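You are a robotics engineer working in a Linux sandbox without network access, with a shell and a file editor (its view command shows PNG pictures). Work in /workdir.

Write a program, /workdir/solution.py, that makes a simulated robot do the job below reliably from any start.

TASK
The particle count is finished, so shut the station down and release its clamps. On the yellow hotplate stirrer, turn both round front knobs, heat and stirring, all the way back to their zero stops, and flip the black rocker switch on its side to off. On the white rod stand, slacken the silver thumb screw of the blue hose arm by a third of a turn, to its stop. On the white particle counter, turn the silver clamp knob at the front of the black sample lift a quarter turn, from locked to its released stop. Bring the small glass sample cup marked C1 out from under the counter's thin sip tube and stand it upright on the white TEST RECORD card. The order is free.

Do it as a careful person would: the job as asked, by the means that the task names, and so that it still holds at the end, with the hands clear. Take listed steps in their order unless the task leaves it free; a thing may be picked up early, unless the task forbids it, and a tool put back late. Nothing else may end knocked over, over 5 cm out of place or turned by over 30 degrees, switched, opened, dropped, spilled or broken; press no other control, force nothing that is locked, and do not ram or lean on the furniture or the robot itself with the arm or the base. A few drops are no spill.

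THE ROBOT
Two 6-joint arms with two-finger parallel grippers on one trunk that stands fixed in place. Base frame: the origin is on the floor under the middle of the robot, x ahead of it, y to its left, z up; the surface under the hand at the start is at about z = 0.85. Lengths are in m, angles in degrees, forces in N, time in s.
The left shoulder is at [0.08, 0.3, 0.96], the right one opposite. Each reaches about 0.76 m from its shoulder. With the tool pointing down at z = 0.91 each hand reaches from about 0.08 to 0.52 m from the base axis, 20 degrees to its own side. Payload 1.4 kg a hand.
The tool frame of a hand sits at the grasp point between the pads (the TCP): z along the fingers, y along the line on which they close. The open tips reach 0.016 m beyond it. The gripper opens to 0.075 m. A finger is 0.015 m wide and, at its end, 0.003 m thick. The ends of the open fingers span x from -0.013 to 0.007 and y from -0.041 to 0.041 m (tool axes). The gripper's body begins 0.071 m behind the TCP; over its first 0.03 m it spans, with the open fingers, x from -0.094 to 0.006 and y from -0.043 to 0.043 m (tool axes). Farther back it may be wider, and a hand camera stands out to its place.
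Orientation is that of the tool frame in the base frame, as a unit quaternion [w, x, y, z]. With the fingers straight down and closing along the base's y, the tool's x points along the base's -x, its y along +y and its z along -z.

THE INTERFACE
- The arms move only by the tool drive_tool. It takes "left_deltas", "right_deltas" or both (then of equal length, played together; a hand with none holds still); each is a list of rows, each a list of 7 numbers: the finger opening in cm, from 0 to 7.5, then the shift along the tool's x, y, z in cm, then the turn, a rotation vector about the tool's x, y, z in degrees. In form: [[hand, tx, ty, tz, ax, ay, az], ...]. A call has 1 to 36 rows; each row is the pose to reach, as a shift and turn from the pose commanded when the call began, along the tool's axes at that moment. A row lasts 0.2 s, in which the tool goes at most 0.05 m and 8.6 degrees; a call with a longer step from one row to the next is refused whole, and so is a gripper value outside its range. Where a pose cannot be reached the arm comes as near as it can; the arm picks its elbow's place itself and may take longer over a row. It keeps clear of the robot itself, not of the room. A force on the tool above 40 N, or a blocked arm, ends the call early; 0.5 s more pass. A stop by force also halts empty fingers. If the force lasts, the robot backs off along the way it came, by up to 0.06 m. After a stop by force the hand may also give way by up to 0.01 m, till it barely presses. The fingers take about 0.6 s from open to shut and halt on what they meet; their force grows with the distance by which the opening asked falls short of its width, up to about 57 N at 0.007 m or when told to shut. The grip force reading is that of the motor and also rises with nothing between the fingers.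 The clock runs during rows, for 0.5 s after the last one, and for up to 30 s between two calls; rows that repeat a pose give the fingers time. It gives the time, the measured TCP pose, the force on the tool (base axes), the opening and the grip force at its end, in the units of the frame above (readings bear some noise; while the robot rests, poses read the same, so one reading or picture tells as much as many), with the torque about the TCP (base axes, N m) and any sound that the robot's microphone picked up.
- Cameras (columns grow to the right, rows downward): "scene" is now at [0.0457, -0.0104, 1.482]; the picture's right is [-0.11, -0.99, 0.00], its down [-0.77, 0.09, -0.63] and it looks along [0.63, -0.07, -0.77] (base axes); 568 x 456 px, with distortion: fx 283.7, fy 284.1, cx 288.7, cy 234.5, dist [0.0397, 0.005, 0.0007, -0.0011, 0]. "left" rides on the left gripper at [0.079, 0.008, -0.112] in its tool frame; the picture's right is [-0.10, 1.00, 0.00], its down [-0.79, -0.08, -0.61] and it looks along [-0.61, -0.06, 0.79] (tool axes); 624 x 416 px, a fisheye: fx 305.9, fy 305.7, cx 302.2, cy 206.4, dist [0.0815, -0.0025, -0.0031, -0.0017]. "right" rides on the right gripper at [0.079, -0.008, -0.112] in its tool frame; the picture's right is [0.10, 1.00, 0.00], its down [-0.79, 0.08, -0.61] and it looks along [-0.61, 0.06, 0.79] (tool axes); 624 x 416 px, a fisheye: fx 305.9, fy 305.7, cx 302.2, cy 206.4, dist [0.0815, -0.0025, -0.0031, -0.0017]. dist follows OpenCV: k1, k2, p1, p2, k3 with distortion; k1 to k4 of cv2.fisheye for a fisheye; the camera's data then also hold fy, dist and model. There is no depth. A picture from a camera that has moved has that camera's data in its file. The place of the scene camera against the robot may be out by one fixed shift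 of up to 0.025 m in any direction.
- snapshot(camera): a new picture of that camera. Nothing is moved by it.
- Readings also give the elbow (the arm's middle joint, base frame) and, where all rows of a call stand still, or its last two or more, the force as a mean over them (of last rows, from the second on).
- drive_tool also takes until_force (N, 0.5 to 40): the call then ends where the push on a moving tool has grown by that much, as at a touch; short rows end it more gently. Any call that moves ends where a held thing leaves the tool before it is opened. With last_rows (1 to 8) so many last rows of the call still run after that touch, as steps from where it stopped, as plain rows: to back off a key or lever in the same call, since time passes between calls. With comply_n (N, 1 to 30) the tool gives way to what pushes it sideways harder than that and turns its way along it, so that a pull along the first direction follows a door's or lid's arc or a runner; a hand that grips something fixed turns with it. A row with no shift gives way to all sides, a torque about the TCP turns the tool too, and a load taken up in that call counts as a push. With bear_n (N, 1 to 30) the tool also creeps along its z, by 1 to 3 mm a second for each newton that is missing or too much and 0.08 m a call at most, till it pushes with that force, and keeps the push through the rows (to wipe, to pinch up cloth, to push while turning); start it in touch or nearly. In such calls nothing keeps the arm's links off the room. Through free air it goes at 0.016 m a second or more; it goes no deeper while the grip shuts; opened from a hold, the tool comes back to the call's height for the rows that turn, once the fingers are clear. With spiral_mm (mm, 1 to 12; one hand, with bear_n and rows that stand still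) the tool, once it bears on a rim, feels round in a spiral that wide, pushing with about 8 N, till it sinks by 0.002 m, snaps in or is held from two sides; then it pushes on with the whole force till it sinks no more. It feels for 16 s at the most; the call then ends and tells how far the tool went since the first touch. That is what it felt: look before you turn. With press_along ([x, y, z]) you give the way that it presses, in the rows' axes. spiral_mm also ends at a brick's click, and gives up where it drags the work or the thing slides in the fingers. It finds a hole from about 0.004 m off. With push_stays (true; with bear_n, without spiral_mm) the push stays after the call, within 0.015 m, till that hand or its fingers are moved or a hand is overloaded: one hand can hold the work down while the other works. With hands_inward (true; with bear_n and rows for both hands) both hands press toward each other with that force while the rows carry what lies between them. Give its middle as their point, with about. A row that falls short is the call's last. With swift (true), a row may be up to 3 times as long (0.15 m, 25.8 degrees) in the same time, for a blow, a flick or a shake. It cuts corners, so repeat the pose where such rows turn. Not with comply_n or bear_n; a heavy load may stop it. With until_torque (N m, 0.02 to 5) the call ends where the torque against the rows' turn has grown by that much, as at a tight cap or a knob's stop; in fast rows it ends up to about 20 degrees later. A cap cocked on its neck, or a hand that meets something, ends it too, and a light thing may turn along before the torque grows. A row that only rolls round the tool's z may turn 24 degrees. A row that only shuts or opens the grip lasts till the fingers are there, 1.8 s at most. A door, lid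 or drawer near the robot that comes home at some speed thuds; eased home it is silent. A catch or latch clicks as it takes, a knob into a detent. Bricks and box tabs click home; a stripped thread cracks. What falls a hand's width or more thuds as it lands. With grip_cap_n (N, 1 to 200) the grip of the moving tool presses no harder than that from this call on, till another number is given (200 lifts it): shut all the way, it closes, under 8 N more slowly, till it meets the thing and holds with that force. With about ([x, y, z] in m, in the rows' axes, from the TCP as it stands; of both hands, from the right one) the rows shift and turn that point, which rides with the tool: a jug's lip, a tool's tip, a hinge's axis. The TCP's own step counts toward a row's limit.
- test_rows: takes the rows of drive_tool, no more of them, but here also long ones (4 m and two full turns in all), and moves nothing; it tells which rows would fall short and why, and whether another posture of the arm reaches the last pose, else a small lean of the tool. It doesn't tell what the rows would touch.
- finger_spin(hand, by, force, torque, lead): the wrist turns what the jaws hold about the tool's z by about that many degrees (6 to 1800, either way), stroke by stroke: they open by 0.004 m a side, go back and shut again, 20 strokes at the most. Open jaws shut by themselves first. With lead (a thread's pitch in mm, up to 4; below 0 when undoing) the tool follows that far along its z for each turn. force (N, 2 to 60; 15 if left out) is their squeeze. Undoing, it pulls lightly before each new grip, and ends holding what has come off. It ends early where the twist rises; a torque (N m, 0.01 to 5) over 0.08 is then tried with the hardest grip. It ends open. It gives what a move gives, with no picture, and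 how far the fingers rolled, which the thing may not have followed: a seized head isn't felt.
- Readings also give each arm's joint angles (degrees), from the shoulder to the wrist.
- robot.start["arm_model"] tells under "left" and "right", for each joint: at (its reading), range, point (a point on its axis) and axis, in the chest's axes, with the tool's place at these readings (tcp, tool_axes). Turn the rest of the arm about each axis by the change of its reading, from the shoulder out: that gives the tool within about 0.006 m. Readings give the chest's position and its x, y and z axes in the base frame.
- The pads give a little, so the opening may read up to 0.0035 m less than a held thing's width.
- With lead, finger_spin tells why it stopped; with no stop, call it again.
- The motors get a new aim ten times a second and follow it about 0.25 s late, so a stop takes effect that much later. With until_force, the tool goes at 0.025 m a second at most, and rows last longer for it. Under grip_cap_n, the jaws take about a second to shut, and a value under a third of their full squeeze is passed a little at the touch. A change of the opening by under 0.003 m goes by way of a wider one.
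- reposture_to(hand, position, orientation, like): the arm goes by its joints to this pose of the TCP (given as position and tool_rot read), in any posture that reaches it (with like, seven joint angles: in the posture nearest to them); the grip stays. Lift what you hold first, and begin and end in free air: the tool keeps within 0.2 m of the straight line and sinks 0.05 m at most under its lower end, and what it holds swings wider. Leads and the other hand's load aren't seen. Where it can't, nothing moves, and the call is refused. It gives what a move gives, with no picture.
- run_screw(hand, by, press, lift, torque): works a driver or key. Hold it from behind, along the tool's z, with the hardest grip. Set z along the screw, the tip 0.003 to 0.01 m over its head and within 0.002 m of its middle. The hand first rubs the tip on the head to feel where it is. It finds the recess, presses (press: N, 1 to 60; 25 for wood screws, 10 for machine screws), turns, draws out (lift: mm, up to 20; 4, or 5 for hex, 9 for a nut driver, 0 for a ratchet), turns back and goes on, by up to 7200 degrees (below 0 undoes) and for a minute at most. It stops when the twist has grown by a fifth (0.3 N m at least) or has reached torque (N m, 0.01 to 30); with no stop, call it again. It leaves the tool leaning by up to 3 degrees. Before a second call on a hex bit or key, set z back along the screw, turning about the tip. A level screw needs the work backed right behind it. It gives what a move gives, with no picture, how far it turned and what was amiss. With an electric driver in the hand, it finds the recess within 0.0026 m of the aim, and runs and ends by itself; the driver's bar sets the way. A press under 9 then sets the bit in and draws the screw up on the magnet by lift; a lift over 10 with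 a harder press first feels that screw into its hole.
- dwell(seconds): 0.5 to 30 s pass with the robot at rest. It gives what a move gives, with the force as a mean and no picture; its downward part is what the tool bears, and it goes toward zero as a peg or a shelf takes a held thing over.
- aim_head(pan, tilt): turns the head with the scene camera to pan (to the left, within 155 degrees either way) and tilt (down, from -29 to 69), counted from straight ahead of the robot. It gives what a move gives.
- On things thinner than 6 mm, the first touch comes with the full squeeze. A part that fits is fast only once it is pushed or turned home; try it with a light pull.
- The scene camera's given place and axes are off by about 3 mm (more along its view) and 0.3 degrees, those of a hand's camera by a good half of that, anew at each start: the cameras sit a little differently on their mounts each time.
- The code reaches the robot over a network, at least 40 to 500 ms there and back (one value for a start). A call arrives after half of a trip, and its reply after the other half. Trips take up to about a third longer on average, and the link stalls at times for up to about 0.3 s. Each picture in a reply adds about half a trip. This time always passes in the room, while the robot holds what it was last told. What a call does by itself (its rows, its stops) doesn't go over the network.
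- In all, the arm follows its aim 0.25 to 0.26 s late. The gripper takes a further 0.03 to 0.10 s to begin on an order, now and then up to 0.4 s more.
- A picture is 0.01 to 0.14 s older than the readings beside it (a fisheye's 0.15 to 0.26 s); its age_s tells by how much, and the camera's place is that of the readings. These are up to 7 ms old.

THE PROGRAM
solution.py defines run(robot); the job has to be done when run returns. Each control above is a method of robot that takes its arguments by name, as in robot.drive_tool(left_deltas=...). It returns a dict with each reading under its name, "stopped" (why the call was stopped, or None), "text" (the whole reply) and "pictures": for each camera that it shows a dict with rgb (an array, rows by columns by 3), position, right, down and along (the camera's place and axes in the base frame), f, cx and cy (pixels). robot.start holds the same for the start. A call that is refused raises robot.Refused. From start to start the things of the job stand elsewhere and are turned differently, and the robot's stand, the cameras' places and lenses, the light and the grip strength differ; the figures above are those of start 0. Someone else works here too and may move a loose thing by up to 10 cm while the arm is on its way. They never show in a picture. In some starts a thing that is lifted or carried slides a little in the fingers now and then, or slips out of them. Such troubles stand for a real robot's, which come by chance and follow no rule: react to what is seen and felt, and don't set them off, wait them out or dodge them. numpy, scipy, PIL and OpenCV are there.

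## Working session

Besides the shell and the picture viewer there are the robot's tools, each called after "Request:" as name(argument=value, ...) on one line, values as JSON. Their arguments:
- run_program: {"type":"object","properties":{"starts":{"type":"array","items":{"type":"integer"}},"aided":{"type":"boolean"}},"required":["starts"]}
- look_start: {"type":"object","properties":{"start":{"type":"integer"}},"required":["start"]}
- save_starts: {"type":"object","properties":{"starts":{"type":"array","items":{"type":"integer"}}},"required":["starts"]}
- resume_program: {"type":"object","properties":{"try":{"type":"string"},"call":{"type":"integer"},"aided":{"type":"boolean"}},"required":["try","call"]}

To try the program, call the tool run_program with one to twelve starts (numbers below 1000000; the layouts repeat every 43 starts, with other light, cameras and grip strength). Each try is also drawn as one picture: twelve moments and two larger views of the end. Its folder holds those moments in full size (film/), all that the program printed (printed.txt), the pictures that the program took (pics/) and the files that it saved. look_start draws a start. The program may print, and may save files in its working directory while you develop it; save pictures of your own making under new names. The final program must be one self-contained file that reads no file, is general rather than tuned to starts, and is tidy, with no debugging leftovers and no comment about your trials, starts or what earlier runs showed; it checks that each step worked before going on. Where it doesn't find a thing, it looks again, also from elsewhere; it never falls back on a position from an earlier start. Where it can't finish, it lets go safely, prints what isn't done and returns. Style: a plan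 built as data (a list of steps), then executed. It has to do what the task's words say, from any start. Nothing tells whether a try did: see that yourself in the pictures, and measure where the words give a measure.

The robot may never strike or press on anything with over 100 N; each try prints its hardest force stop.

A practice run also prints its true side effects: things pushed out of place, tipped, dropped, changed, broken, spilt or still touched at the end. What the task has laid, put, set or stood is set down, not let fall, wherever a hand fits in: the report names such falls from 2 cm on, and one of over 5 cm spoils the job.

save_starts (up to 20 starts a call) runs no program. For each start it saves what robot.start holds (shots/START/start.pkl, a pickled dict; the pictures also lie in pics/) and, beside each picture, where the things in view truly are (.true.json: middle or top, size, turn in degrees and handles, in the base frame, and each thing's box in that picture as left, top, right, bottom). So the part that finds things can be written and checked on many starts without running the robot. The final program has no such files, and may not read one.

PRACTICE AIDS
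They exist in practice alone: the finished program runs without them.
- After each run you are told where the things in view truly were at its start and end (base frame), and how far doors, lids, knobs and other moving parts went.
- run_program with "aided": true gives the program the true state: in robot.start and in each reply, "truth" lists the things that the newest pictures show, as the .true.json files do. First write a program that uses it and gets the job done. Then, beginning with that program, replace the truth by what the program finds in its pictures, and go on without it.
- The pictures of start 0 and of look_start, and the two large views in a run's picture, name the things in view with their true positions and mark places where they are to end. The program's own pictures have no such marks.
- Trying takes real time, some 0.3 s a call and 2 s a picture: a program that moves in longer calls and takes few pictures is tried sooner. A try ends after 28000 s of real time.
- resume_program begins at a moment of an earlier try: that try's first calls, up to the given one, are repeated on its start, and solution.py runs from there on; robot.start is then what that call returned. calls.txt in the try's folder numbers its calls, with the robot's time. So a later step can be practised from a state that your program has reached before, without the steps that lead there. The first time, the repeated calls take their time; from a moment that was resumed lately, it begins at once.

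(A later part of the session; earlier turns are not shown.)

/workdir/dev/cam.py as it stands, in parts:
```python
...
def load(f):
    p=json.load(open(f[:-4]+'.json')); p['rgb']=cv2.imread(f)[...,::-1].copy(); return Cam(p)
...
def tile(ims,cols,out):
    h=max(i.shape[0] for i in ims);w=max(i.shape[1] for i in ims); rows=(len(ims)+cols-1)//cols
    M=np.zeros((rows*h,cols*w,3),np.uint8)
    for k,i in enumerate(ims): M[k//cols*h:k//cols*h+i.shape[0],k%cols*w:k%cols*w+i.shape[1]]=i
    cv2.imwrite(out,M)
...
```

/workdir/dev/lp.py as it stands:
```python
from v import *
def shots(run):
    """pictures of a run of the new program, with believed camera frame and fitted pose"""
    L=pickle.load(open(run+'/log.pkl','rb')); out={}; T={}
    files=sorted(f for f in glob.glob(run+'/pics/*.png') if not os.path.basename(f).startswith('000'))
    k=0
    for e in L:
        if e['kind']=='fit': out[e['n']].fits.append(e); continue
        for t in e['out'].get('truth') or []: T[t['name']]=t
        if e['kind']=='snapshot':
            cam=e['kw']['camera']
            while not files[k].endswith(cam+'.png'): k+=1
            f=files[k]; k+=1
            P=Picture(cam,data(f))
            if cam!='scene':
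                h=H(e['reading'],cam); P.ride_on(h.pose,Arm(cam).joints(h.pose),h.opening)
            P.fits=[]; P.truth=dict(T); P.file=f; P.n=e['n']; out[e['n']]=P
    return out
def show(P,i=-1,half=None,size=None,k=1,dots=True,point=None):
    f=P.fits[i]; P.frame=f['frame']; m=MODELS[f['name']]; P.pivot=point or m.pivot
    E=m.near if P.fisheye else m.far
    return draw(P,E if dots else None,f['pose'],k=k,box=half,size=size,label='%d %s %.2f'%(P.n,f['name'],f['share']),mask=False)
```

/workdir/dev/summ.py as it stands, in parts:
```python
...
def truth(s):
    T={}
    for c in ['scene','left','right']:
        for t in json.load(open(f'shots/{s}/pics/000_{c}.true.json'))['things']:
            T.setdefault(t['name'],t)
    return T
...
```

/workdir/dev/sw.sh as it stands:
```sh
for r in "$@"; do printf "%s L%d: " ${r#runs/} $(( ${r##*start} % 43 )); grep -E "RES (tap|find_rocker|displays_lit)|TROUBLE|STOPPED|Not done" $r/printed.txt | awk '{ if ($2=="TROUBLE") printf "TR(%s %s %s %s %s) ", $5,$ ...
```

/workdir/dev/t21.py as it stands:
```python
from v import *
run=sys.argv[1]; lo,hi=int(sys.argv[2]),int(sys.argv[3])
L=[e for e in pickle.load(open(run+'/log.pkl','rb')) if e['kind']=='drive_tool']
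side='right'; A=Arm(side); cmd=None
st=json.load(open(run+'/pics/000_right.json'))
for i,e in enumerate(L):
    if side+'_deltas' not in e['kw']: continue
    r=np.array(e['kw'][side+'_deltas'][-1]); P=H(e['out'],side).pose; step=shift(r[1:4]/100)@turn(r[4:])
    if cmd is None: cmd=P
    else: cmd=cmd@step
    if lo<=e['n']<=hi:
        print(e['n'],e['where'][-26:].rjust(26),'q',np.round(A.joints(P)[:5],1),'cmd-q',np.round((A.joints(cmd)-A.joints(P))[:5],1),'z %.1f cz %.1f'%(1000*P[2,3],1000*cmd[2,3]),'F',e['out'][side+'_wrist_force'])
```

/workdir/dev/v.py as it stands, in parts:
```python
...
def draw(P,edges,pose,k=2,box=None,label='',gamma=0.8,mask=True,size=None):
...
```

Request:
run_program(starts=[3011,3054,3097,388,2151,2191,3015,3016,3044,3039], aided=true)

```text
start 3011: the program ran to its end; ended at 182 s after 115 calls; force stops 0; side effects: none; picture: runs/040_start3011/film.png
truly, at the start (base frame, m): heat knob middle [0.558, -0.499, 0.901], turned to 120.0 degrees (shut 0.0, open 270.0); stirring knob middle [0.501, -0.561, 0.901], turned to 135.0 degrees (shut 0.0, open 270.0); arm thumb screw middle [0.493, -0.717, 1.152], turned to 0.0 degrees (shut 0.0, open 120.0); lift clamp knob middle [0.141, -0.91, 0.902], turned to 0.0 degrees (shut 0.0, open 90.0); sample cup middle [0.209, -0.864, 0.892], turned -146.0 degrees; test record card middle [0.216, -0.66, 0.851], turned -62.0 degrees; sample lift middle [0.199, -0.909, 0.884], slid to -0.0 (shut 0.0, open 0.035); tube stand middle [0.535, -0.815, 1.21], turned -135.0 degrees; control key middle [0.015, -0.993, 0.873], slid to -0.0 (shut 0.0, open 0.003); shift key middle [0.024, -1.012, 0.874], slid to -0.0 (shut 0.0, open 0.003); caps lock key middle [0.042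, -1.02, 0.876], slid to -0.0 (shut 0.0, open 0.003); tab key middle [0.059, -1.03, 0.878], slid to -0.0 (shut 0.0, open 0.003); function key middle [0.002, -1.01, 0.873], slid to -0.0 (shut 0.0, open 0.003); grave key middle [0.076, -1.038, 0.88], slid to -0.0 (shut 0.0, open 0.003); system key middle [-0.01, -1.025, 0.873], slid to -0.0 (shut 0.0, open 0.003); letter a key middle [0.026, -1.041, 0.876], slid to -0.0 (shut 0.0, open 0.003)
truly, at the end (base frame, m): heat knob middle [0.558, -0.499, 0.901], turned to 120.0 degrees (shut 0.0, open 270.0); stirring knob middle [0.501, -0.561, 0.901], turned to 135.0 degrees (shut 0.0, open 270.0); arm thumb screw middle [0.493, -0.717, 1.152], turned to 0.0 degrees (shut 0.0, open 120.0); lift clamp knob middle [0.141, -0.91, 0.902], turned to 0.0 degrees (shut 0.0, open 90.0); sample cup middle [0.209, -0.864, 0.892], turned -146.0 degrees; test record card middle [0.216, -0.66, 0.851], turned -62.0 degrees; big beaker middle [0.666, -0.644, 1.03], turned -83.0 degrees; hotplate stirrer middle [0.64, -0.632, 0.9], turned -133.0 degrees; blue hose arm middle [0.538, -0.715, 1.165], turned to 0.0 degrees (shut 0.0, open 110.0); boss sleeve middle [0.498, -0.75, 1.155], slid to -0.0 (shut -0.25, open 0.3); tube stand middle [0.535, -0.815, 1.21], turned -135.0 degrees; carboy cap middle [0.583, -0.428, 0.657], turned -135.0 degrees; carboy cap middle [0.75, -0.622, 0.657], turned -51.0 degrees
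truly, parts that move: heat knob turns from 0 (shut) to 270 (open) degrees: 120 at the start, 120 to 120 on the way, 120 at the end; stirring knob turns from 0 (shut) to 270 (open) degrees: 135 at the start, 135 to 135 on the way, 135 at the end; arm thumb screw turns from 0 (shut) to 120 (open) degrees: 0 at the start, 0 to 0 on the way, 0 at the end; lift clamp knob turns from 0 (shut) to 90 (open) degrees: 0 at the start, 0 to 0 on the way, 0 at the end; sample lift slides from 0 (shut) to 35 (open) mm: -0 at the start, -0 to -0 on the way, -0 at the end; control key slides from 0 (shut) to 3 (open) mm: -0 at the start, -0 to -0 on the way, -0 at the end; shift key slides from 0 (shut) to 3 (open) mm: -0 at the start, -0 to -0 on the way, -0 at the end; caps lock key slides from 0 (shut) to 3 (open) mm: -0 at the start, -0 to -0 on the way, -0 at the end

start 3054: the program ran to its end; ended at 155 s after 93 calls; force stops 1, the hardest at 40 N; side effects: none; picture: runs/040_start3054/film.png
truly, at the start (base frame, m): heat knob middle [0.558, -0.499, 0.901], turned to 120.0 degrees (shut 0.0, open 270.0); stirring knob middle [0.501, -0.561, 0.901], turned to 135.0 degrees (shut 0.0, open 270.0); arm thumb screw middle [0.493, -0.717, 1.152], turned to 0.0 degrees (shut 0.0, open 120.0); lift clamp knob middle [0.141, -0.91, 0.902], turned to 0.0 degrees (shut 0.0, open 90.0); sample cup middle [0.209, -0.864, 0.892], turned -146.0 degrees; test record card middle [0.216, -0.66, 0.851], turned -62.0 degrees; sample lift middle [0.199, -0.909, 0.884], slid to -0.0 (shut 0.0, open 0.035); tube stand middle [0.535, -0.815, 1.21], turned -135.0 degrees; control key middle [0.015, -0.993, 0.873], slid to -0.0 (shut 0.0, open 0.003); shift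 key middle [0.024, -1.012, 0.874], slid to -0.0 (shut 0.0, open 0.003); caps lock key middle [0.042, -1.02, 0.876], slid to -0.0 (shut 0.0, open 0.003); tab key middle [0.059, -1.03, 0.878], slid to -0.0 (shut 0.0, open 0.003); function key middle [0.002, -1.01, 0.873], slid to -0.0 (shut 0.0, open 0.003); grave key middle [0.076, -1.038, 0.88], slid to -0.0 (shut 0.0, open 0.003); system key middle [-0.01, -1.025, 0.873], slid to -0.0 (shut 0.0, open 0.003); letter z key middle [0.005, -1.037, 0.874], slid to -0.0 (shut 0.0, open 0.003)
truly, at the end (base frame, m): heat knob middle [0.558, -0.5, 0.901], turned to 120.0 degrees (shut 0.0, open 270.0); stirring knob middle [0.501, -0.561, 0.901], turned to 135.0 degrees (shut 0.0, open 270.0); arm thumb screw middle [0.493, -0.717, 1.152], turned to 0.0 degrees (shut 0.0, open 120.0); lift clamp knob middle [0.141, -0.91, 0.902], turned to 0.0 degrees (shut 0.0, open 90.0); sample cup middle [0.209, -0.864, 0.892], turned -146.0 degrees; test record card middle [0.216, -0.66, 0.851], turned -62.0 degrees; big beaker middle [0.666, -0.644, 1.03], turned -83.0 degrees; hotplate stirrer middle [0.64, -0.632, 0.9], turned -133.0 degrees; blue hose arm middle [0.538, -0.715, 1.165], turned to 0.0 degrees (shut 0.0, open 110.0); boss sleeve middle [0.498, -0.75, 1.155], slid to -0.0 (shut -0.25, open 0.3); tube stand middle [0.535, -0.815, 1.21], turned -135.0 degrees; carboy cap middle [0.583, -0.428, 0.657], turned -135.0 degrees; carboy cap middle [0.75, -0.622, 0.657], turned -51.0 degrees
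truly, parts that move: heat knob turns from 0 (shut) to 270 (open) degrees: 120 at the start, 120 to 120 on the way, 120 at the end; stirring knob turns from 0 (shut) to 270 (open) degrees: 135 at the start, 135 to 135 on the way, 135 at the end; arm thumb screw turns from 0 (shut) to 120 (open) degrees: 0 at the start, 0 to 0 on the way, 0 at the end; lift clamp knob turns from 0 (shut) to 90 (open) degrees: 0 at the start, 0 to 0 on the way, 0 at the end; sample lift slides from 0 (shut) to 35 (open) mm: -0 at the start, -0 to -0 on the way, -0 at the end; control key slides from 0 (shut) to 3 (open) mm: -0 at the start, -0 to -0 on the way, -0 at the end; shift key slides from 0 (shut) to 3 (open) mm: -0 at the start, -0 to -0 on the way, -0 at the end; caps lock key slides from 0 (shut) to 3 (open) mm: -0 at the start, -0 to -0 on the way, -0 at the end

start 3097: the program ran to its end; ended at 256 s after 164 calls; force stops 0; side effects: none; picture: runs/040_start3097/film.png
truly, at the start (base frame, m): heat knob middle [0.558, -0.499, 0.901], turned to 120.0 degrees (shut 0.0, open 270.0); stirring knob middle [0.501, -0.561, 0.901], turned to 135.0 degrees (shut 0.0, open 270.0); arm thumb screw middle [0.493, -0.717, 1.152], turned to 0.0 degrees (shut 0.0, open 120.0); lift clamp knob middle [0.141, -0.91, 0.902], turned to 0.0 degrees (shut 0.0, open 90.0); sample cup middle [0.209, -0.864, 0.892], turned -146.0 degrees; test record card middle [0.216, -0.66, 0.851], turned -62.0 degrees; sample lift middle [0.199, -0.909, 0.884], slid to -0.0 (shut 0.0, open 0.035); tube stand middle [0.535, -0.815, 1.21], turned -135.0 degrees; control key middle [0.015, -0.993, 0.873], slid to -0.0 (shut 0.0, open 0.003); shift key middle [0.024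, -1.012, 0.874], slid to -0.0 (shut 0.0, open 0.003); caps lock key middle [0.042, -1.02, 0.876], slid to -0.0 (shut 0.0, open 0.003); tab key middle [0.059, -1.03, 0.878], slid to -0.0 (shut 0.0, open 0.003); function key middle [0.002, -1.01, 0.873], slid to -0.0 (shut 0.0, open 0.003); grave key middle [0.076, -1.038, 0.88], slid to -0.0 (shut 0.0, open 0.003); one key middle [0.065, -1.053, 0.88], slid to -0.0 (shut 0.0, open 0.003); system key middle [-0.01, -1.025, 0.873], slid to -0.0 (shut 0.0, open 0.003)
truly, at the end (base frame, m): heat knob middle [0.558, -0.499, 0.901], turned to 120.0 degrees (shut 0.0, open 270.0); stirring knob middle [0.501, -0.561, 0.901], turned to 135.0 degrees (shut 0.0, open 270.0); arm thumb screw middle [0.493, -0.717, 1.152], turned to 0.0 degrees (shut 0.0, open 120.0); lift clamp knob middle [0.141, -0.91, 0.902], turned to 0.0 degrees (shut 0.0, open 90.0); sample cup middle [0.209, -0.864, 0.892], turned -146.0 degrees; test record card middle [0.216, -0.66, 0.851], turned -62.0 degrees; big beaker middle [0.666, -0.644, 1.03], turned -83.0 degrees; hotplate stirrer middle [0.64, -0.632, 0.9], turned -133.0 degrees; blue hose arm middle [0.538, -0.715, 1.165], turned to 0.0 degrees (shut 0.0, open 110.0); boss sleeve middle [0.498, -0.75, 1.155], slid to -0.0 (shut -0.25, open 0.3); tube stand middle [0.535, -0.815, 1.21], turned -135.0 degrees; carboy cap middle [0.583, -0.428, 0.657], turned -135.0 degrees; carboy cap middle [0.75, -0.622, 0.657], turned -51.0 degrees
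truly, parts that move: heat knob turns from 0 (shut) to 270 (open) degrees: 120 at the start, 120 to 120 on the way, 120 at the end; stirring knob turns from 0 (shut) to 270 (open) degrees: 135 at the start, 135 to 135 on the way, 135 at the end; arm thumb screw turns from 0 (shut) to 120 (open) degrees: 0 at the start, 0 to 0 on the way, 0 at the end; lift clamp knob turns from 0 (shut) to 90 (open) degrees: 0 at the start, 0 to 0 on the way, 0 at the end; sample lift slides from 0 (shut) to 35 (open) mm: -0 at the start, -0 to -0 on the way, -0 at the end; control key slides from 0 (shut) to 3 (open) mm: -0 at the start, -0 to -0 on the way, -0 at the end; shift key slides from 0 (shut) to 3 (open) mm: -0 at the start, -0 to -0 on the way, -0 at the end; caps lock key slides from 0 (shut) to 3 (open) mm: -0 at the start, -0 to -0 on the way, -0 at the end

start 388: the program ran to its end; ended at 166 s after 106 calls; force stops 0; side effects: none; picture: runs/040_start388/film.png
truly, at the start (base frame, m): heat knob middle [0.558, -0.499, 0.901], turned to 120.0 degrees (shut 0.0, open 270.0); stirring knob middle [0.501, -0.561, 0.901], turned to 135.0 degrees (shut 0.0, open 270.0); arm thumb screw middle [0.493, -0.717, 1.152], turned to 0.0 degrees (shut 0.0, open 120.0); lift clamp knob middle [0.141, -0.91, 0.902], turned to 0.0 degrees (shut 0.0, open 90.0); sample cup middle [0.209, -0.864, 0.892], turned -146.0 degrees; test record card middle [0.216, -0.66, 0.851], turned -62.0 degrees; sample lift middle [0.199, -0.909, 0.884], slid to -0.0 (shut 0.0, open 0.035); tube stand middle [0.535, -0.815, 1.21], turned -135.0 degrees; shift key middle [0.024, -1.012, 0.874], slid to -0.0 (shut 0.0, open 0.003); caps lock key middle [0.042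, -1.02, 0.876], slid to -0.0 (shut 0.0, open 0.003); tote lid middle [0.332, -0.863, 0.539], turned -135.0 degrees
truly, at the end (base frame, m): heat knob middle [0.558, -0.499, 0.901], turned to 120.0 degrees (shut 0.0, open 270.0); stirring knob middle [0.501, -0.561, 0.901], turned to 135.0 degrees (shut 0.0, open 270.0); arm thumb screw middle [0.493, -0.717, 1.152], turned to 0.0 degrees (shut 0.0, open 120.0); lift clamp knob middle [0.141, -0.91, 0.902], turned to 0.0 degrees (shut 0.0, open 90.0); sample cup middle [0.209, -0.864, 0.892], turned -146.0 degrees; test record card middle [0.216, -0.66, 0.851], turned -62.0 degrees; big beaker middle [0.666, -0.644, 1.03], turned -83.0 degrees; hotplate stirrer middle [0.64, -0.632, 0.9], turned -133.0 degrees; blue hose arm middle [0.538, -0.715, 1.165], turned to 0.0 degrees (shut 0.0, open 110.0); boss sleeve middle [0.498, -0.75, 1.155], slid to -0.0 (shut -0.25, open 0.3); tube stand middle [0.535, -0.815, 1.21], turned -135.0 degrees; carboy cap middle [0.583, -0.428, 0.657], turned -135.0 degrees; carboy cap middle [0.75, -0.622, 0.657], turned -51.0 degrees
truly, parts that move: heat knob turns from 0 (shut) to 270 (open) degrees: 120 at the start, 120 to 120 on the way, 120 at the end; stirring knob turns from 0 (shut) to 270 (open) degrees: 135 at the start, 135 to 135 on the way, 135 at the end; arm thumb screw turns from 0 (shut) to 120 (open) degrees: 0 at the start, 0 to 0 on the way, 0 at the end; lift clamp knob turns from 0 (shut) to 90 (open) degrees: 0 at the start, 0 to 0 on the way, 0 at the end; sample lift slides from 0 (shut) to 35 (open) mm: -0 at the start, -0 to -0 on the way, -0 at the end; shift key slides from 0 (shut) to 3 (open) mm: -0 at the start, -0 to -0 on the way, -0 at the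 end; caps lock key slides from 0 (shut) to 3 (open) mm: -0 at the start, -0 to -0 on the way, -0 at the end; blue hose arm turns from 0 (shut) to 110 (open) degrees: 0 at the start, 0 to 0 on the way, 0 at the end

start 2151: the program ran to its end; ended at 204 s after 134 calls; force stops 1, the hardest at 40 N; side effects: none; picture: runs/040_start2151/film.png
truly, at the start (base frame, m): heat knob middle [0.558, -0.499, 0.901], turned to 120.0 degrees (shut 0.0, open 270.0); stirring knob middle [0.501, -0.561, 0.901], turned to 135.0 degrees (shut 0.0, open 270.0); stirrer power switch middle [0.697, -0.54, 0.902], turned to 13.0 degrees (shut -13.0, open 13.0); arm thumb screw middle [0.493, -0.717, 1.152], turned to 0.0 degrees (shut 0.0, open 120.0); lift clamp knob middle [0.141, -0.91, 0.902], turned to 0.0 degrees (shut 0.0, open 90.0); sample cup middle [0.209, -0.864, 0.892], turned -146.0 degrees; test record card middle [0.216, -0.66, 0.851], turned -62.0 degrees; sample lift middle [0.199, -0.909, 0.884], slid to -0.0 (shut 0.0, open 0.035); tube stand middle [0.535, -0.815, 1.21], turned -135.0 degrees; control key middle [0.015, -0.993, 0.873], slid to -0.0 (shut 0.0, open 0.003); shift key middle [0.024, -1.012, 0.874], slid to -0.0 (shut 0.0, open 0.003); caps lock key middle [0.042, -1.02, 0.876], slid to -0.0 (shut 0.0, open 0.003); tab key middle [0.059, -1.03, 0.878], slid to -0.0 (shut 0.0, open 0.003); function key middle [0.002, -1.01, 0.873], slid to -0.0 (shut 0.0, open 0.003); grave key middle [0.076, -1.038, 0.88], slid to -0.0 (shut 0.0, open 0.003); one key middle [0.065, -1.053, 0.88], slid to -0.0 (shut 0.0, open 0.003)
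truly, at the end (base frame, m): heat knob middle [0.558, -0.499, 0.901], turned to 120.0 degrees (shut 0.0, open 270.0); stirring knob middle [0.501, -0.561, 0.901], turned to 135.0 degrees (shut 0.0, open 270.0); stirrer power switch middle [0.698, -0.541, 0.902], turned to -4.7 degrees (shut -13.0, open 13.0); arm thumb screw middle [0.493, -0.717, 1.152], turned to 0.0 degrees (shut 0.0, open 120.0); lift clamp knob middle [0.141, -0.91, 0.902], turned to 0.0 degrees (shut 0.0, open 90.0); sample cup middle [0.209, -0.864, 0.892], turned -146.0 degrees; test record card middle [0.216, -0.66, 0.851], turned -62.0 degrees; big beaker middle [0.666, -0.644, 1.03], turned -83.0 degrees; hotplate stirrer middle [0.64, -0.632, 0.9], turned -133.0 degrees; blue hose arm middle [0.538, -0.715, 1.165], turned to 0.0 degrees (shut 0.0, open 110.0); boss sleeve middle [0.498, -0.75, 1.155], slid to -0.0 (shut -0.25, open 0.3); tube stand middle [0.535, -0.815, 1.21], turned -135.0 degrees; carboy cap middle [0.583, -0.428, 0.657], turned -135.0 degrees; carboy cap middle [0.75, -0.622, 0.657], turned -51.0 degrees
truly, parts that move: heat knob turns from 0 (shut) to 270 (open) degrees: 120 at the start, 120 to 120 on the way, 120 at the end; stirring knob turns from 0 (shut) to 270 (open) degrees: 135 at the start, 135 to 135 on the way, 135 at the end; stirrer power switch turns from -13 (shut) to 13 (open) degrees: 13 at the start, -11.7 to 13 on the way, -4.7 at the end; arm thumb screw turns from 0 (shut) to 120 (open) degrees: 0 at the start, 0 to 0 on the way, 0 at the end; lift clamp knob turns from 0 (shut) to 90 (open) degrees: 0 at the start, 0 to 0 on the way, 0 at the end; sample lift slides from 0 (shut) to 35 (open) mm: -0 at the start, -0 to -0 on the way,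 -0 at the end; control key slides from 0 (shut) to 3 (open) mm: -0 at the start, -0 to -0 on the way, -0 at the end; shift key slides from 0 (shut) to 3 (open) mm: -0 at the start, -0 to -0 on the way, -0 at the end

start 2191: the program ran to its end; ended at 132 s after 75 calls; force stops 0; side effects: none; picture: runs/040_start2191/film.png
truly, at the start (base frame, m): heat knob middle [0.598, 0.191, 0.901], turned to 120.0 degrees (shut 0.0, open 270.0); stirring knob middle [0.601, 0.107, 0.901], turned to 135.0 degrees (shut 0.0, open 270.0); arm thumb screw middle [0.705, -0.008, 1.152], turned to 0.0 degrees (shut 0.0, open 120.0); lift clamp knob middle [0.593, -0.394, 0.902], turned to 0.0 degrees (shut 0.0, open 90.0); sample cup middle [0.619, -0.282, 0.892], turned 95.0 degrees; test record card middle [0.53, -0.148, 0.851], turned 26.0 degrees; sample lift middle [0.634, -0.352, 0.884], slid to -0.0 (shut 0.0, open 0.035); control key middle [0.563, -0.542, 0.873], slid to -0.0 (shut 0.0, open 0.003); shift key middle [0.583, -0.549, 0.874], slid to -0.0 (shut 0.0, open 0.003); function key middle [0.566, -0.563, 0.873], slid to -0.0 (shut 0.0, open 0.003); caps lock key middle [0.601, -0.541, 0.876], slid to -0.0 (shut 0.0, open 0.003); tab key middle [0.62, -0.537, 0.878], slid to -0.0 (shut 0.0, open 0.003); system key middle [0.568, -0.582, 0.873], slid to -0.0 (shut 0.0, open 0.003); grave key middle [0.638, -0.53, 0.88], slid to -0.0 (shut 0.0, open 0.003); letter z key middle [0.587, -0.579, 0.874], slid to -0.0 (shut 0.0, open 0.003); letter a key middle [0.604, -0.567, 0.876], slid to -0.0 (shut 0.0, open 0.003)
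truly, at the end (base frame, m): heat knob middle [0.598, 0.191, 0.901], turned to 120.0 degrees (shut 0.0, open 270.0); stirring knob middle [0.601, 0.107, 0.901], turned to 135.0 degrees (shut 0.0, open 270.0); arm thumb screw middle [0.705, -0.008, 1.152], turned to 0.0 degrees (shut 0.0, open 120.0); lift clamp knob middle [0.593, -0.394, 0.902], turned to 0.0 degrees (shut 0.0, open 90.0); sample cup middle [0.619, -0.282, 0.892], turned 95.0 degrees; test record card middle [0.53, -0.148, 0.851], turned 26.0 degrees; big beaker middle [0.776, 0.166, 1.03], turned -38.0 degrees; hotplate stirrer middle [0.749, 0.156, 0.9], turned -87.0 degrees; blue hose arm middle [0.736, 0.025, 1.165], turned to 0.0 degrees (shut 0.0, open 110.0); boss sleeve middle [0.732, -0.028, 1.155], slid to -0.0 (shut -0.25, open 0.3); tube stand middle [0.805, -0.048, 1.21], turned -90.0 degrees; control key middle [0.563, -0.542, 0.873], slid to -0.0 (shut 0.0, open 0.003); function key middle [0.566, -0.563, 0.873], slid to -0.0 (shut 0.0, open 0.003); shift key middle [0.583, -0.549, 0.874], slid to -0.0 (shut 0.0, open 0.003); system key middle [0.568, -0.582, 0.873], slid to -0.0 (shut 0.0, open 0.003); caps lock key middle [0.601, -0.541, 0.876], slid to -0.0 (shut 0.0, open 0.003)
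truly, parts that move: heat knob turns from 0 (shut) to 270 (open) degrees: 120 at the start, 120 to 120 on the way, 120 at the end; stirring knob turns from 0 (shut) to 270 (open) degrees: 135 at the start, 135 to 135 on the way, 135 at the end; arm thumb screw turns from 0 (shut) to 120 (open) degrees: 0 at the start, 0 to 0 on the way, 0 at the end; lift clamp knob turns from 0 (shut) to 90 (open) degrees: 0 at the start, 0 to 0 on the way, 0 at the end; sample lift slides from 0 (shut) to 35 (open) mm: -0 at the start, -0 to -0 on the way, -0 at the end; control key slides from 0 (shut) to 3 (open) mm: -0 at the start, -0 to -0 on the way, -0 at the end; shift key slides from 0 (shut) to 3 (open) mm: -0 at the start, -0 to -0 on the way, -0 at the end; function key slides from 0 (shut) to 3 (open) mm: -0 at the start, -0 to -0 on the way, -0 at the end

start 3015: the program ran to its end; ended at 150 s after 92 calls; force stops 0; side effects: none; picture: runs/040_start3015/film.png
truly, at the start (base frame, m): heat knob middle [0.648, 0.241, 0.901], turned to 120.0 degrees (shut 0.0, open 270.0); stirring knob middle [0.651, 0.157, 0.901], turned to 135.0 degrees (shut 0.0, open 270.0); arm thumb screw middle [0.755, 0.042, 1.152], turned to 0.0 degrees (shut 0.0, open 120.0); lift clamp knob middle [0.643, -0.344, 0.902], turned to 0.0 degrees (shut 0.0, open 90.0); sample cup middle [0.662, -0.251, 0.892], turned -137.0 degrees; test record card middle [0.567, -0.137, 0.851], turned -174.0 degrees; sample lift middle [0.684, -0.302, 0.884], slid to -0.0 (shut 0.0, open 0.035); control key middle [0.613, -0.492, 0.873], slid to -0.0 (shut 0.0, open 0.003); function key middle [0.616, -0.513, 0.873], slid to -0.0 (shut 0.0, open 0.003); shift key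 middle [0.633, -0.499, 0.874], slid to -0.0 (shut 0.0, open 0.003); caps lock key middle [0.651, -0.491, 0.876], slid to -0.0 (shut 0.0, open 0.003); system key middle [0.618, -0.532, 0.873], slid to -0.0 (shut 0.0, open 0.003); tab key middle [0.67, -0.487, 0.878], slid to -0.0 (shut 0.0, open 0.003); letter z key middle [0.637, -0.529, 0.874], slid to -0.0 (shut 0.0, open 0.003); alt key middle [0.621, -0.55, 0.873], slid to -0.0 (shut 0.0, open 0.003); letter a key middle [0.654, -0.517, 0.876], slid to -0.0 (shut 0.0, open 0.003)
truly, at the end (base frame, m): heat knob middle [0.648, 0.241, 0.901], turned to 120.0 degrees (shut 0.0, open 270.0); stirring knob middle [0.651, 0.157, 0.901], turned to 135.0 degrees (shut 0.0, open 270.0); arm thumb screw middle [0.755, 0.042, 1.152], turned to 0.0 degrees (shut 0.0, open 120.0); lift clamp knob middle [0.643, -0.344, 0.902], turned to 0.0 degrees (shut 0.0, open 90.0); sample cup middle [0.662, -0.251, 0.892], turned -137.0 degrees; test record card middle [0.567, -0.137, 0.851], turned -174.0 degrees; big beaker middle [0.826, 0.216, 1.03], turned -38.0 degrees; hotplate stirrer middle [0.799, 0.206, 0.9], turned -87.0 degrees; blue hose arm middle [0.786, 0.075, 1.165], turned to 0.0 degrees (shut 0.0, open 110.0); boss sleeve middle [0.782, 0.022, 1.155], slid to -0.0 (shut -0.25, open 0.3); tube stand middle [0.855, 0.002, 1.21], turned -90.0 degrees; control key middle [0.613, -0.492, 0.873], slid to -0.0 (shut 0.0, open 0.003); function key middle [0.616, -0.513, 0.873], slid to -0.0 (shut 0.0, open 0.003); system key middle [0.618, -0.532, 0.873], slid to -0.0 (shut 0.0, open 0.003); shift key middle [0.633, -0.499, 0.874], slid to -0.0 (shut 0.0, open 0.003); alt key middle [0.621, -0.55, 0.873], slid to -0.0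 (shut 0.0, open 0.003)
truly, parts that move: heat knob turns from 0 (shut) to 270 (open) degrees: 120 at the start, 120 to 120 on the way, 120 at the end; stirring knob turns from 0 (shut) to 270 (open) degrees: 135 at the start, 135 to 135 on the way, 135 at the end; arm thumb screw turns from 0 (shut) to 120 (open) degrees: 0 at the start, 0 to 0 on the way, 0 at the end; lift clamp knob turns from 0 (shut) to 90 (open) degrees: 0 at the start, 0 to 0 on the way, 0 at the end; sample lift slides from 0 (shut) to 35 (open) mm: -0 at the start, -0 to -0 on the way, -0 at the end; control key slides from 0 (shut) to 3 (open) mm: -0 at the start, -0 to -0 on the way, -0 at the end; function key slides from 0 (shut) to 3 (open) mm: -0 at the start, -0 to -0 on the way, -0 at the end; shift key slides from 0 (shut) to 3 (open) mm: -0 at the start, -0 to -0 on the way, -0 at the end

start 3016: the program ran to its end; ended at 136 s after 81 calls; force stops 0; side effects: none; picture: runs/040_start3016/film.png
truly, at the start (base frame, m): heat knob middle [0.648, 0.241, 0.901], turned to 120.0 degrees (shut 0.0, open 270.0); stirring knob middle [0.651, 0.157, 0.901], turned to 135.0 degrees (shut 0.0, open 270.0); arm thumb screw middle [0.755, 0.042, 1.152], turned to 0.0 degrees (shut 0.0, open 120.0); lift clamp knob middle [0.643, -0.344, 0.902], turned to 0.0 degrees (shut 0.0, open 90.0); sample cup middle [0.667, -0.23, 0.892], turned 68.0 degrees; test record card middle [0.532, -0.154, 0.851], turned -62.0 degrees; sample lift middle [0.684, -0.302, 0.884], slid to -0.0 (shut 0.0, open 0.035); control key middle [0.613, -0.492, 0.873], slid to -0.0 (shut 0.0, open 0.003); function key middle [0.616, -0.513, 0.873], slid to -0.0 (shut 0.0, open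 0.003); shift key middle [0.633, -0.499, 0.874], slid to -0.0 (shut 0.0, open 0.003); caps lock key middle [0.651, -0.491, 0.876], slid to -0.0 (shut 0.0, open 0.003); system key middle [0.618, -0.532, 0.873], slid to -0.0 (shut 0.0, open 0.003); tab key middle [0.67, -0.487, 0.878], slid to -0.0 (shut 0.0, open 0.003); letter z key middle [0.637, -0.529, 0.874], slid to -0.0 (shut 0.0, open 0.003); alt key middle [0.621, -0.55, 0.873], slid to -0.0 (shut 0.0, open 0.003); letter a key middle [0.654, -0.517, 0.876], slid to -0.0 (shut 0.0, open 0.003)
truly, at the end (base frame, m): heat knob middle [0.648, 0.241, 0.901], turned to 120.0 degrees (shut 0.0, open 270.0); stirring knob middle [0.651, 0.157, 0.901], turned to 135.0 degrees (shut 0.0, open 270.0); arm thumb screw middle [0.755, 0.042, 1.152], turned to 0.0 degrees (shut 0.0, open 120.0); lift clamp knob middle [0.643, -0.344, 0.902], turned to 0.0 degrees (shut 0.0, open 90.0); sample cup middle [0.667, -0.23, 0.892], turned 68.0 degrees; test record card middle [0.532, -0.154, 0.851], turned -62.0 degrees; big beaker middle [0.826, 0.216, 1.03], turned -38.0 degrees; hotplate stirrer middle [0.799, 0.206, 0.9], turned -87.0 degrees; blue hose arm middle [0.786, 0.075, 1.165], turned to 0.0 degrees (shut 0.0, open 110.0); boss sleeve middle [0.782, 0.022, 1.155], slid to -0.0 (shut -0.25, open 0.3); tube stand middle [0.855, 0.002, 1.21], turned -90.0 degrees; control key middle [0.613, -0.492, 0.873], slid to -0.0 (shut 0.0, open 0.003); function key middle [0.616, -0.513, 0.873], slid to -0.0 (shut 0.0, open 0.003); system key middle [0.618, -0.532, 0.873], slid to -0.0 (shut 0.0, open 0.003); shift key middle [0.633, -0.499, 0.874], slid to -0.0 (shut 0.0, open 0.003); alt key middle [0.621, -0.55, 0.873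], slid to -0.0 (shut 0.0, open 0.003)
truly, parts that move: heat knob turns from 0 (shut) to 270 (open) degrees: 120 at the start, 120 to 120 on the way, 120 at the end; stirring knob turns from 0 (shut) to 270 (open) degrees: 135 at the start, 135 to 135 on the way, 135 at the end; arm thumb screw turns from 0 (shut) to 120 (open) degrees: 0 at the start, 0 to 0 on the way, 0 at the end; lift clamp knob turns from 0 (shut) to 90 (open) degrees: 0 at the start, 0 to 0 on the way, 0 at the end; sample lift slides from 0 (shut) to 35 (open) mm: -0 at the start, -0 to -0 on the way, -0 at the end; control key slides from 0 (shut) to 3 (open) mm: -0 at the start, -0 to -0 on the way, -0 at the end; function key slides from 0 (shut) to 3 (open) mm: -0 at the start, -0 to -0 on the way, -0 at the end; shift key slides from 0 (shut) to 3 (open) mm: -0 at the start, -0 to -0 on the way, -0 at the end

start 3044: the program ran to its end; ended at 121 s after 71 calls; force stops 0; side effects: none; picture: runs/040_start3044/film.png
truly, at the start (base frame, m): heat knob middle [0.648, 0.041, 0.901], turned to 120.0 degrees (shut 0.0, open 270.0); stirring knob middle [0.651, -0.043, 0.901], turned to 135.0 degrees (shut 0.0, open 270.0); stirrer power switch middle [0.775, 0.111, 0.902], turned to 13.0 degrees (shut -13.0, open 13.0); arm thumb screw middle [0.755, -0.158, 1.152], turned to 0.0 degrees (shut 0.0, open 120.0); lift clamp knob middle [0.643, -0.544, 0.902], turned to 0.0 degrees (shut 0.0, open 90.0); sample cup middle [0.677, -0.475, 0.892], turned 110.0 degrees; test record card middle [0.558, -0.2, 0.851], turned -175.0 degrees; sample lift middle [0.684, -0.502, 0.884], slid to -0.0 (shut 0.0, open 0.035); control key middle [0.613, -0.692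, 0.873], slid to -0.0 (shut 0.0, open 0.003)
truly, at the end (base frame, m): heat knob middle [0.648, 0.041, 0.901], turned to 120.0 degrees (shut 0.0, open 270.0); stirring knob middle [0.651, -0.043, 0.901], turned to 135.0 degrees (shut 0.0, open 270.0); arm thumb screw middle [0.755, -0.158, 1.152], turned to 0.0 degrees (shut 0.0, open 120.0); lift clamp knob middle [0.643, -0.544, 0.902], turned to 0.0 degrees (shut 0.0, open 90.0); sample cup middle [0.677, -0.475, 0.892], turned 110.0 degrees; test record card middle [0.558, -0.2, 0.851], turned -175.0 degrees; big beaker middle [0.826, 0.016, 1.03], turned -38.0 degrees; hotplate stirrer middle [0.799, 0.006, 0.9], turned -87.0 degrees; blue hose arm middle [0.786, -0.125, 1.165], turned to 0.0 degrees (shut 0.0, open 110.0); carboy cap middle [0.615, 0.11, 0.657], turned -90.0 degrees; tube stand middle [0.855, -0.198, 1.21], turned -90.0 degrees
truly, parts that move: heat knob turns from 0 (shut) to 270 (open) degrees: 120 at the start, 120 to 120 on the way, 120 at the end; stirring knob turns from 0 (shut) to 270 (open) degrees: 135 at the start, 135 to 135 on the way, 135 at the end; stirrer power switch turns from -13 (shut) to 13 (open) degrees: 13 at the start, -13 to 13 on the way, -13 at the end; arm thumb screw turns from 0 (shut) to 120 (open) degrees: 0 at the start, 0 to 0 on the way, 0 at the end; lift clamp knob turns from 0 (shut) to 90 (open) degrees: 0 at the start, 0 to 0 on the way, 0 at the end; sample lift slides from 0 (shut) to 35 (open) mm: -0 at the start, -0 to -0 on the way, -0 at the end; control key slides from 0 (shut) to 3 (open) mm: -0 at the start, -0 to -0 on the way, -0 at the end; blue hose arm turns from 0 (shut) to 110 (open) degrees: 0 at the start, 0 to 0 on the way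, 0 at the end

start 3039: the program ran to its end; ended at 117 s after 60 calls; force stops 0; side effects: none; picture: runs/040_start3039/film.png
truly, at the start (base frame, m): heat knob middle [0.548, 0.441, 0.901], turned to 120.0 degrees (shut 0.0, open 270.0); stirring knob middle [0.551, 0.357, 0.901], turned to 135.0 degrees (shut 0.0, open 270.0); arm thumb screw middle [0.655, 0.242, 1.152], turned to 0.0 degrees (shut 0.0, open 120.0); lift clamp knob middle [0.543, -0.144, 0.902], turned to 0.0 degrees (shut 0.0, open 90.0); sample cup middle [0.593, -0.083, 0.892], turned 90.0 degrees; test record card middle [0.395, 0.16, 0.851], turned 89.0 degrees; control key middle [0.513, -0.292, 0.873], slid to -0.0 (shut 0.0, open 0.003); function key middle [0.516, -0.313, 0.873], slid to -0.0 (shut 0.0, open 0.003); system key middle [0.518, -0.332, 0.873], slid to -0.0 (shut 0.0, open 0.003); tab key middle [0.57, -0.287, 0.878], slid to -0.0 (shut 0.0, open 0.003); space key middle [0.529, -0.414, 0.873], slid to -0.0 (shut 0.0, open 0.003); letter q key middle [0.573, -0.31, 0.878], slid to -0.0 (shut 0.0, open 0.003); grave key middle [0.588, -0.28, 0.88], slid to -0.0 (shut 0.0, open 0.003); one key middle [0.59, -0.298, 0.88], slid to -0.0 (shut 0.0, open 0.003); two key middle [0.593, -0.317, 0.88], slid to -0.0 (shut 0.0, open 0.003); letter n key middle [0.549, -0.423, 0.874], slid to -0.0 (shut 0.0, open 0.003)
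truly, at the end (base frame, m): heat knob middle [0.548, 0.441, 0.901], turned to 120.0 degrees (shut 0.0, open 270.0); stirring knob middle [0.551, 0.357, 0.901], turned to 135.0 degrees (shut 0.0, open 270.0); stirrer power switch middle [0.676, 0.511, 0.902], turned to -13.0 degrees (shut -13.0, open 13.0); arm thumb screw middle [0.655, 0.242, 1.152], turned to 0.0 degrees (shut 0.0, open 120.0); lift clamp knob middle [0.543, -0.144, 0.902], turned to 0.0 degrees (shut 0.0, open 90.0); sample cup middle [0.593, -0.083, 0.892], turned 90.0 degrees; test record card middle [0.395, 0.16, 0.851], turned 89.0 degrees; big beaker middle [0.726, 0.416, 1.03], turned -38.0 degrees; hotplate stirrer middle [0.699, 0.406, 0.9], turned -87.0 degrees; blue hose arm middle [0.686, 0.275, 1.165], turned to 0.0 degrees (shut 0.0, open 110.0); boss sleeve middle [0.682, 0.222, 1.155], slid to -0.0 (shut -0.25, open 0.3); tube stand middle [0.755, 0.202, 1.21], turned -90.0 degrees; alt key middle [0.521, -0.35, 0.873], slid to -0.0 (shut 0.0, open 0.003); system key middle [0.518, -0.332, 0.873], slid to -0.0 (shut 0.0, open 0.003); function key middle [0.516, -0.313, 0.873], slid to -0.0 (shut 0.0, open 0.003); control key middle [0.513, -0.292, 0.873], slid to -0.0 (shut 0.0, open 0.003)
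truly, parts that move: heat knob turns from 0 (shut) to 270 (open) degrees: 120 at the start, 120 to 120 on the way, 120 at the end; stirring knob turns from 0 (shut) to 270 (open) degrees: 135 at the start, 135 to 135 on the way, 135 at the end; arm thumb screw turns from 0 (shut) to 120 (open) degrees: 0 at the start, 0 to 0 on the way, 0 at the end; lift clamp knob turns from 0 (shut) to 90 (open) degrees: 0 at the start, 0 to 0 on the way, 0 at the end; control key slides from 0 (shut) to 3 (open) mm: -0 at the start, -0 to -0 on the way, -0 at the end; function key slides from 0 (shut) to 3 (open) mm: -0 at the start, -0 to -0 on the way, -0 at the end; system key slides from 0 (shut) to 3 (open) mm: -0 at the start, -0 to -0 on the way, -0 at the end; tab key slides from 0 (shut) to 3 (open) mm: -0 at the start, -0 to -0 on the way, -0 at the end
```

```bash
cd /workdir && bash dev/sw.sh runs/040_*
```

```text
040_start2151 L1: { 9(13.0) [-2.8 7.5] } T(12.8) T(12.8) T(10.8) { 7(10.8) [0. 6.8] } lit=True { 7(10.8) [0.2 7. ] } F(10.8) T(9.5) T(-10.0) F(-11.1) STOPPED 86 stopped in row 4 (right hand): the force on the tool passed its limit at 40 N (the readings are from after the stop); the commanded pose is now the measured one TR(arm stopped: stopped in row) { -11(-10.9) [0.8 8. ] } F(-11.7) T(-9.8) T(-4.7) { -9(-4.7) [0. 7.2] } lit=False 

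040_start2191 L41: { 7(13.0) [-7.5 1.8] } T(13.0) T(13.0) T(12.8) T(x) T(x) T(x) { -11(x) [-6.8 1.8] } lit=False 

040_start3011 L1: { 9(13.0) [-3. 5.2] } T(13.0) F(13.0) F(13.0) T(12.9) T(11.5) { 7(11.5) [0.5 5.8] } lit=True { 7(11.5) [0.2 4.5] } F(5.6) T(4.9) T(-9.7) F(-9.8) F(-7.9) { -9(-7.9) [0.2 5.5] } lit=False 

040_start3015 L5: { 5(13.0) [2.3 1.5] } F(11.1) T(9.9) T(x) T(x) T(x) F(x) T(x) F(x) T(x) { -17(x) [3. 2.8] } lit=False 

040_start3016 L6: { 9(13.0) [6.5 1.8] } F(x) T(x) T(x) T(x) T(x) T(x) T(x) { -19(x) [7. 3.3] } lit=False 

040_start3039 L29: { 7(13.0) [ 2.5 -0.5] } T(x) T(x) T(x) T(x) T(x) T(x) { -19(x) [4.2 0.5] } lit=False 

040_start3044 L34: { 5(13.0) [ 4. -1.2] } T(-7.4) T(x) T(x) F(x) T(x) T(x) T(x) { -19(x) [3.8 0.2] } lit=False 

040_start3054 L1: { 7(13.0) [6.5 7. ] } T(12.9) T(-11.2) F(-11.2) STOPPED 47 stopped in row 5 (right hand): the force on the tool passed its limit at 40 N (the readings are from after the stop); the commanded pose is now the measured one TR(arm stopped: stopped in row) { -11(-11.2) [6.5 7. ] } F(-11.6) T(2.5) T(2.1) T(-11.0) { -11(-11.0) [6.5 7.2] } lit=False 

040_start3097 L1: { 7(13.0) [3.8 2.8] } T(12.8) F(12.9) T(12.3) { 7(12.3) [7.5 3. ] } lit=True TR(is out of reach @) { 7(12.3) [6.5 0.8] } T(11.9) T(8.6) F(8.5) F(7.9) { -5(7.9) [ 9.2 14.5] } lit=True TR(is out of reach @) { 5(7.9) [6.8 0.2] } T(7.0) F(-12.1) T(-11.1) F(-11.6) T(-12.8) { -13(-12.8) [7.5 3.3] } lit=False 

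040_start388 L1: { 7(13.0) [-0.8 5.8] } T(11.7) F(11.7) T(12.1) T(12.3) { 7(12.3) [1.5 5.2] } lit=True { 7(12.3) [2.5 4. ] } F(11.4) F(11.0) T(-10.2) T(-9.8) { -9(-9.8) [3.3 6.2] } lit=False 
```

```bash
cd /workdir && cat > dev/t24.py <<'E'
from lp import *
def looks(run):
    S=shots('runs/'+run); L=pickle.load(open('runs/'+run+'/log.pkl','rb'))
    return [S[e['n']] for e in L if e['kind']=='snapshot' and e['where'].endswith('press_switch>picture')]
if __name__=='__main__':
    ims=[]
    for run in ('040_start3097','040_start2151'):
        for P in looks(run):
            ims.append(draw(P,None,None,box=(225,10,365,130),size=280,label='%s %d %.1f'%(run[9:],P.n,P.truth['stirrer power switch']['now']),mask=False))
    tile(ims,4)
E
python dev/t24.py; grep -B3 -A1 STOPPED runs/040_start2151/printed.txt runs/040_start3054/printed.txt | cut -c25-200; python dev/t21.py runs/040_start3054 43 47; grep -h "RES plan_press" runs/040_start{3011,3054,3097,388,2151}/printed.txt | awk '{printf "%s ",$7}'
```

```text
ed.txt- 79  129.8 r switch_off>press_switch>tap>settle>glide lag [-1.7 -0.1 15.7] rot [ 1.1 -0.4  1.4] el 32 op 0.2 F [-15.3, 1.8, 1.1] z 0.9260
ed.txt-    trimmed x2 [-2.   1.   3.5]
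ed.txt- 83  135.0 r switch_off>press_switch>tap>swing_to     lag [ -1.4   1.4 -10.1] rot [-0.8  0.2 -0.8] el 33 op 0.2 F [-9.3, 2.1, 1.5] z 0.8972
ed.txt:STOPPED 86 stopped in row 4 (right hand): the force on the tool passed its limit at 40 N (the readings are from after the stop); the commanded pose is now the measured o
ed.txt- 86   TROUBLE the right arm stopped: stopped in row 4 (right hand): the force on the tool passed its limit at 40 N (the readings are from after the stop); the commanded 

ed.txt- 43   74.8 r switch_off>press_switch>tap>swing_to     lag [0.5 1.  0.8] rot [ 0.2 -0.3 -0. ] el 24 op 0.0 F [5.9, -0.5, 0.3] z 0.9199
ed.txt- 46   80.8 r switch_off>press_switch>tap>swing_to     lag [ 0.9 -0.7 -3.5] rot [-0.6  0.5 -0.6] el 24 op 0.0 F [5.9, -1.1, -0.7] z 0.9355
ed.txt- 46   RES tap False(-11.2) 0.1s
ed.txt:STOPPED 47 stopped in row 5 (right hand): the force on the tool passed its limit at 40 N (the readings are from after the stop); the commanded pose is now the measured o
ed.txt- 47   TROUBLE the right arm stopped: stopped in row 5 (right hand): the force on the tool passed its limit at 40 N (the readings are from after the stop); the commanded 
43 >press_switch>tap>swing_to q [-6.4 84.7 23.9  1.3 47. ] cmd-q [-0.1  0.8 -1.3  2.1 -0. ] z 907.5 cz 901.1 F [5.9, -0.5, 0.3]
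44 _off>press_switch>tap>push q [-7.9 83.6 24.8  0.1 47.7] cmd-q [-1.2  2.  -2.3  3.4  1.8] z 917.4 cz 903.0 F [8.8, 1.0, -1.0]
45 ress_switch>tap>push>relax q [-7.9 80.8 29.2 -3.3 46.9] cmd-q [ 0.2  2.6 -3.8  4.2  0.4] z 926.6 cz 911.6 F [2.5, -1.6, -1.3]
46 >press_switch>tap>swing_to q [-5.2 83.7 23.7  0.3 47.3] cmd-q [ 0.4  0.2  0.7  1.2 -0. ] z 923.1 cz 911.8 F [5.9, -1.1, -0.7]
47 ss_switch>tap>settle>glide q [-5.3 82.2 31.3 -1.6 47.4] cmd-q [ 0.3  2.9 -3.4  3.5 -0.4] z 892.7 cz 872.8 F [-3.3, 0.5, -1.0]
-0.33 -0.25 -0.21 -0.33 -0.21 -0.21 -0.33 -0.25 -0.21 -0.21 -0.33 -0.25 -0.21 -0.29 -0.25 -0.21 -0.25 
```

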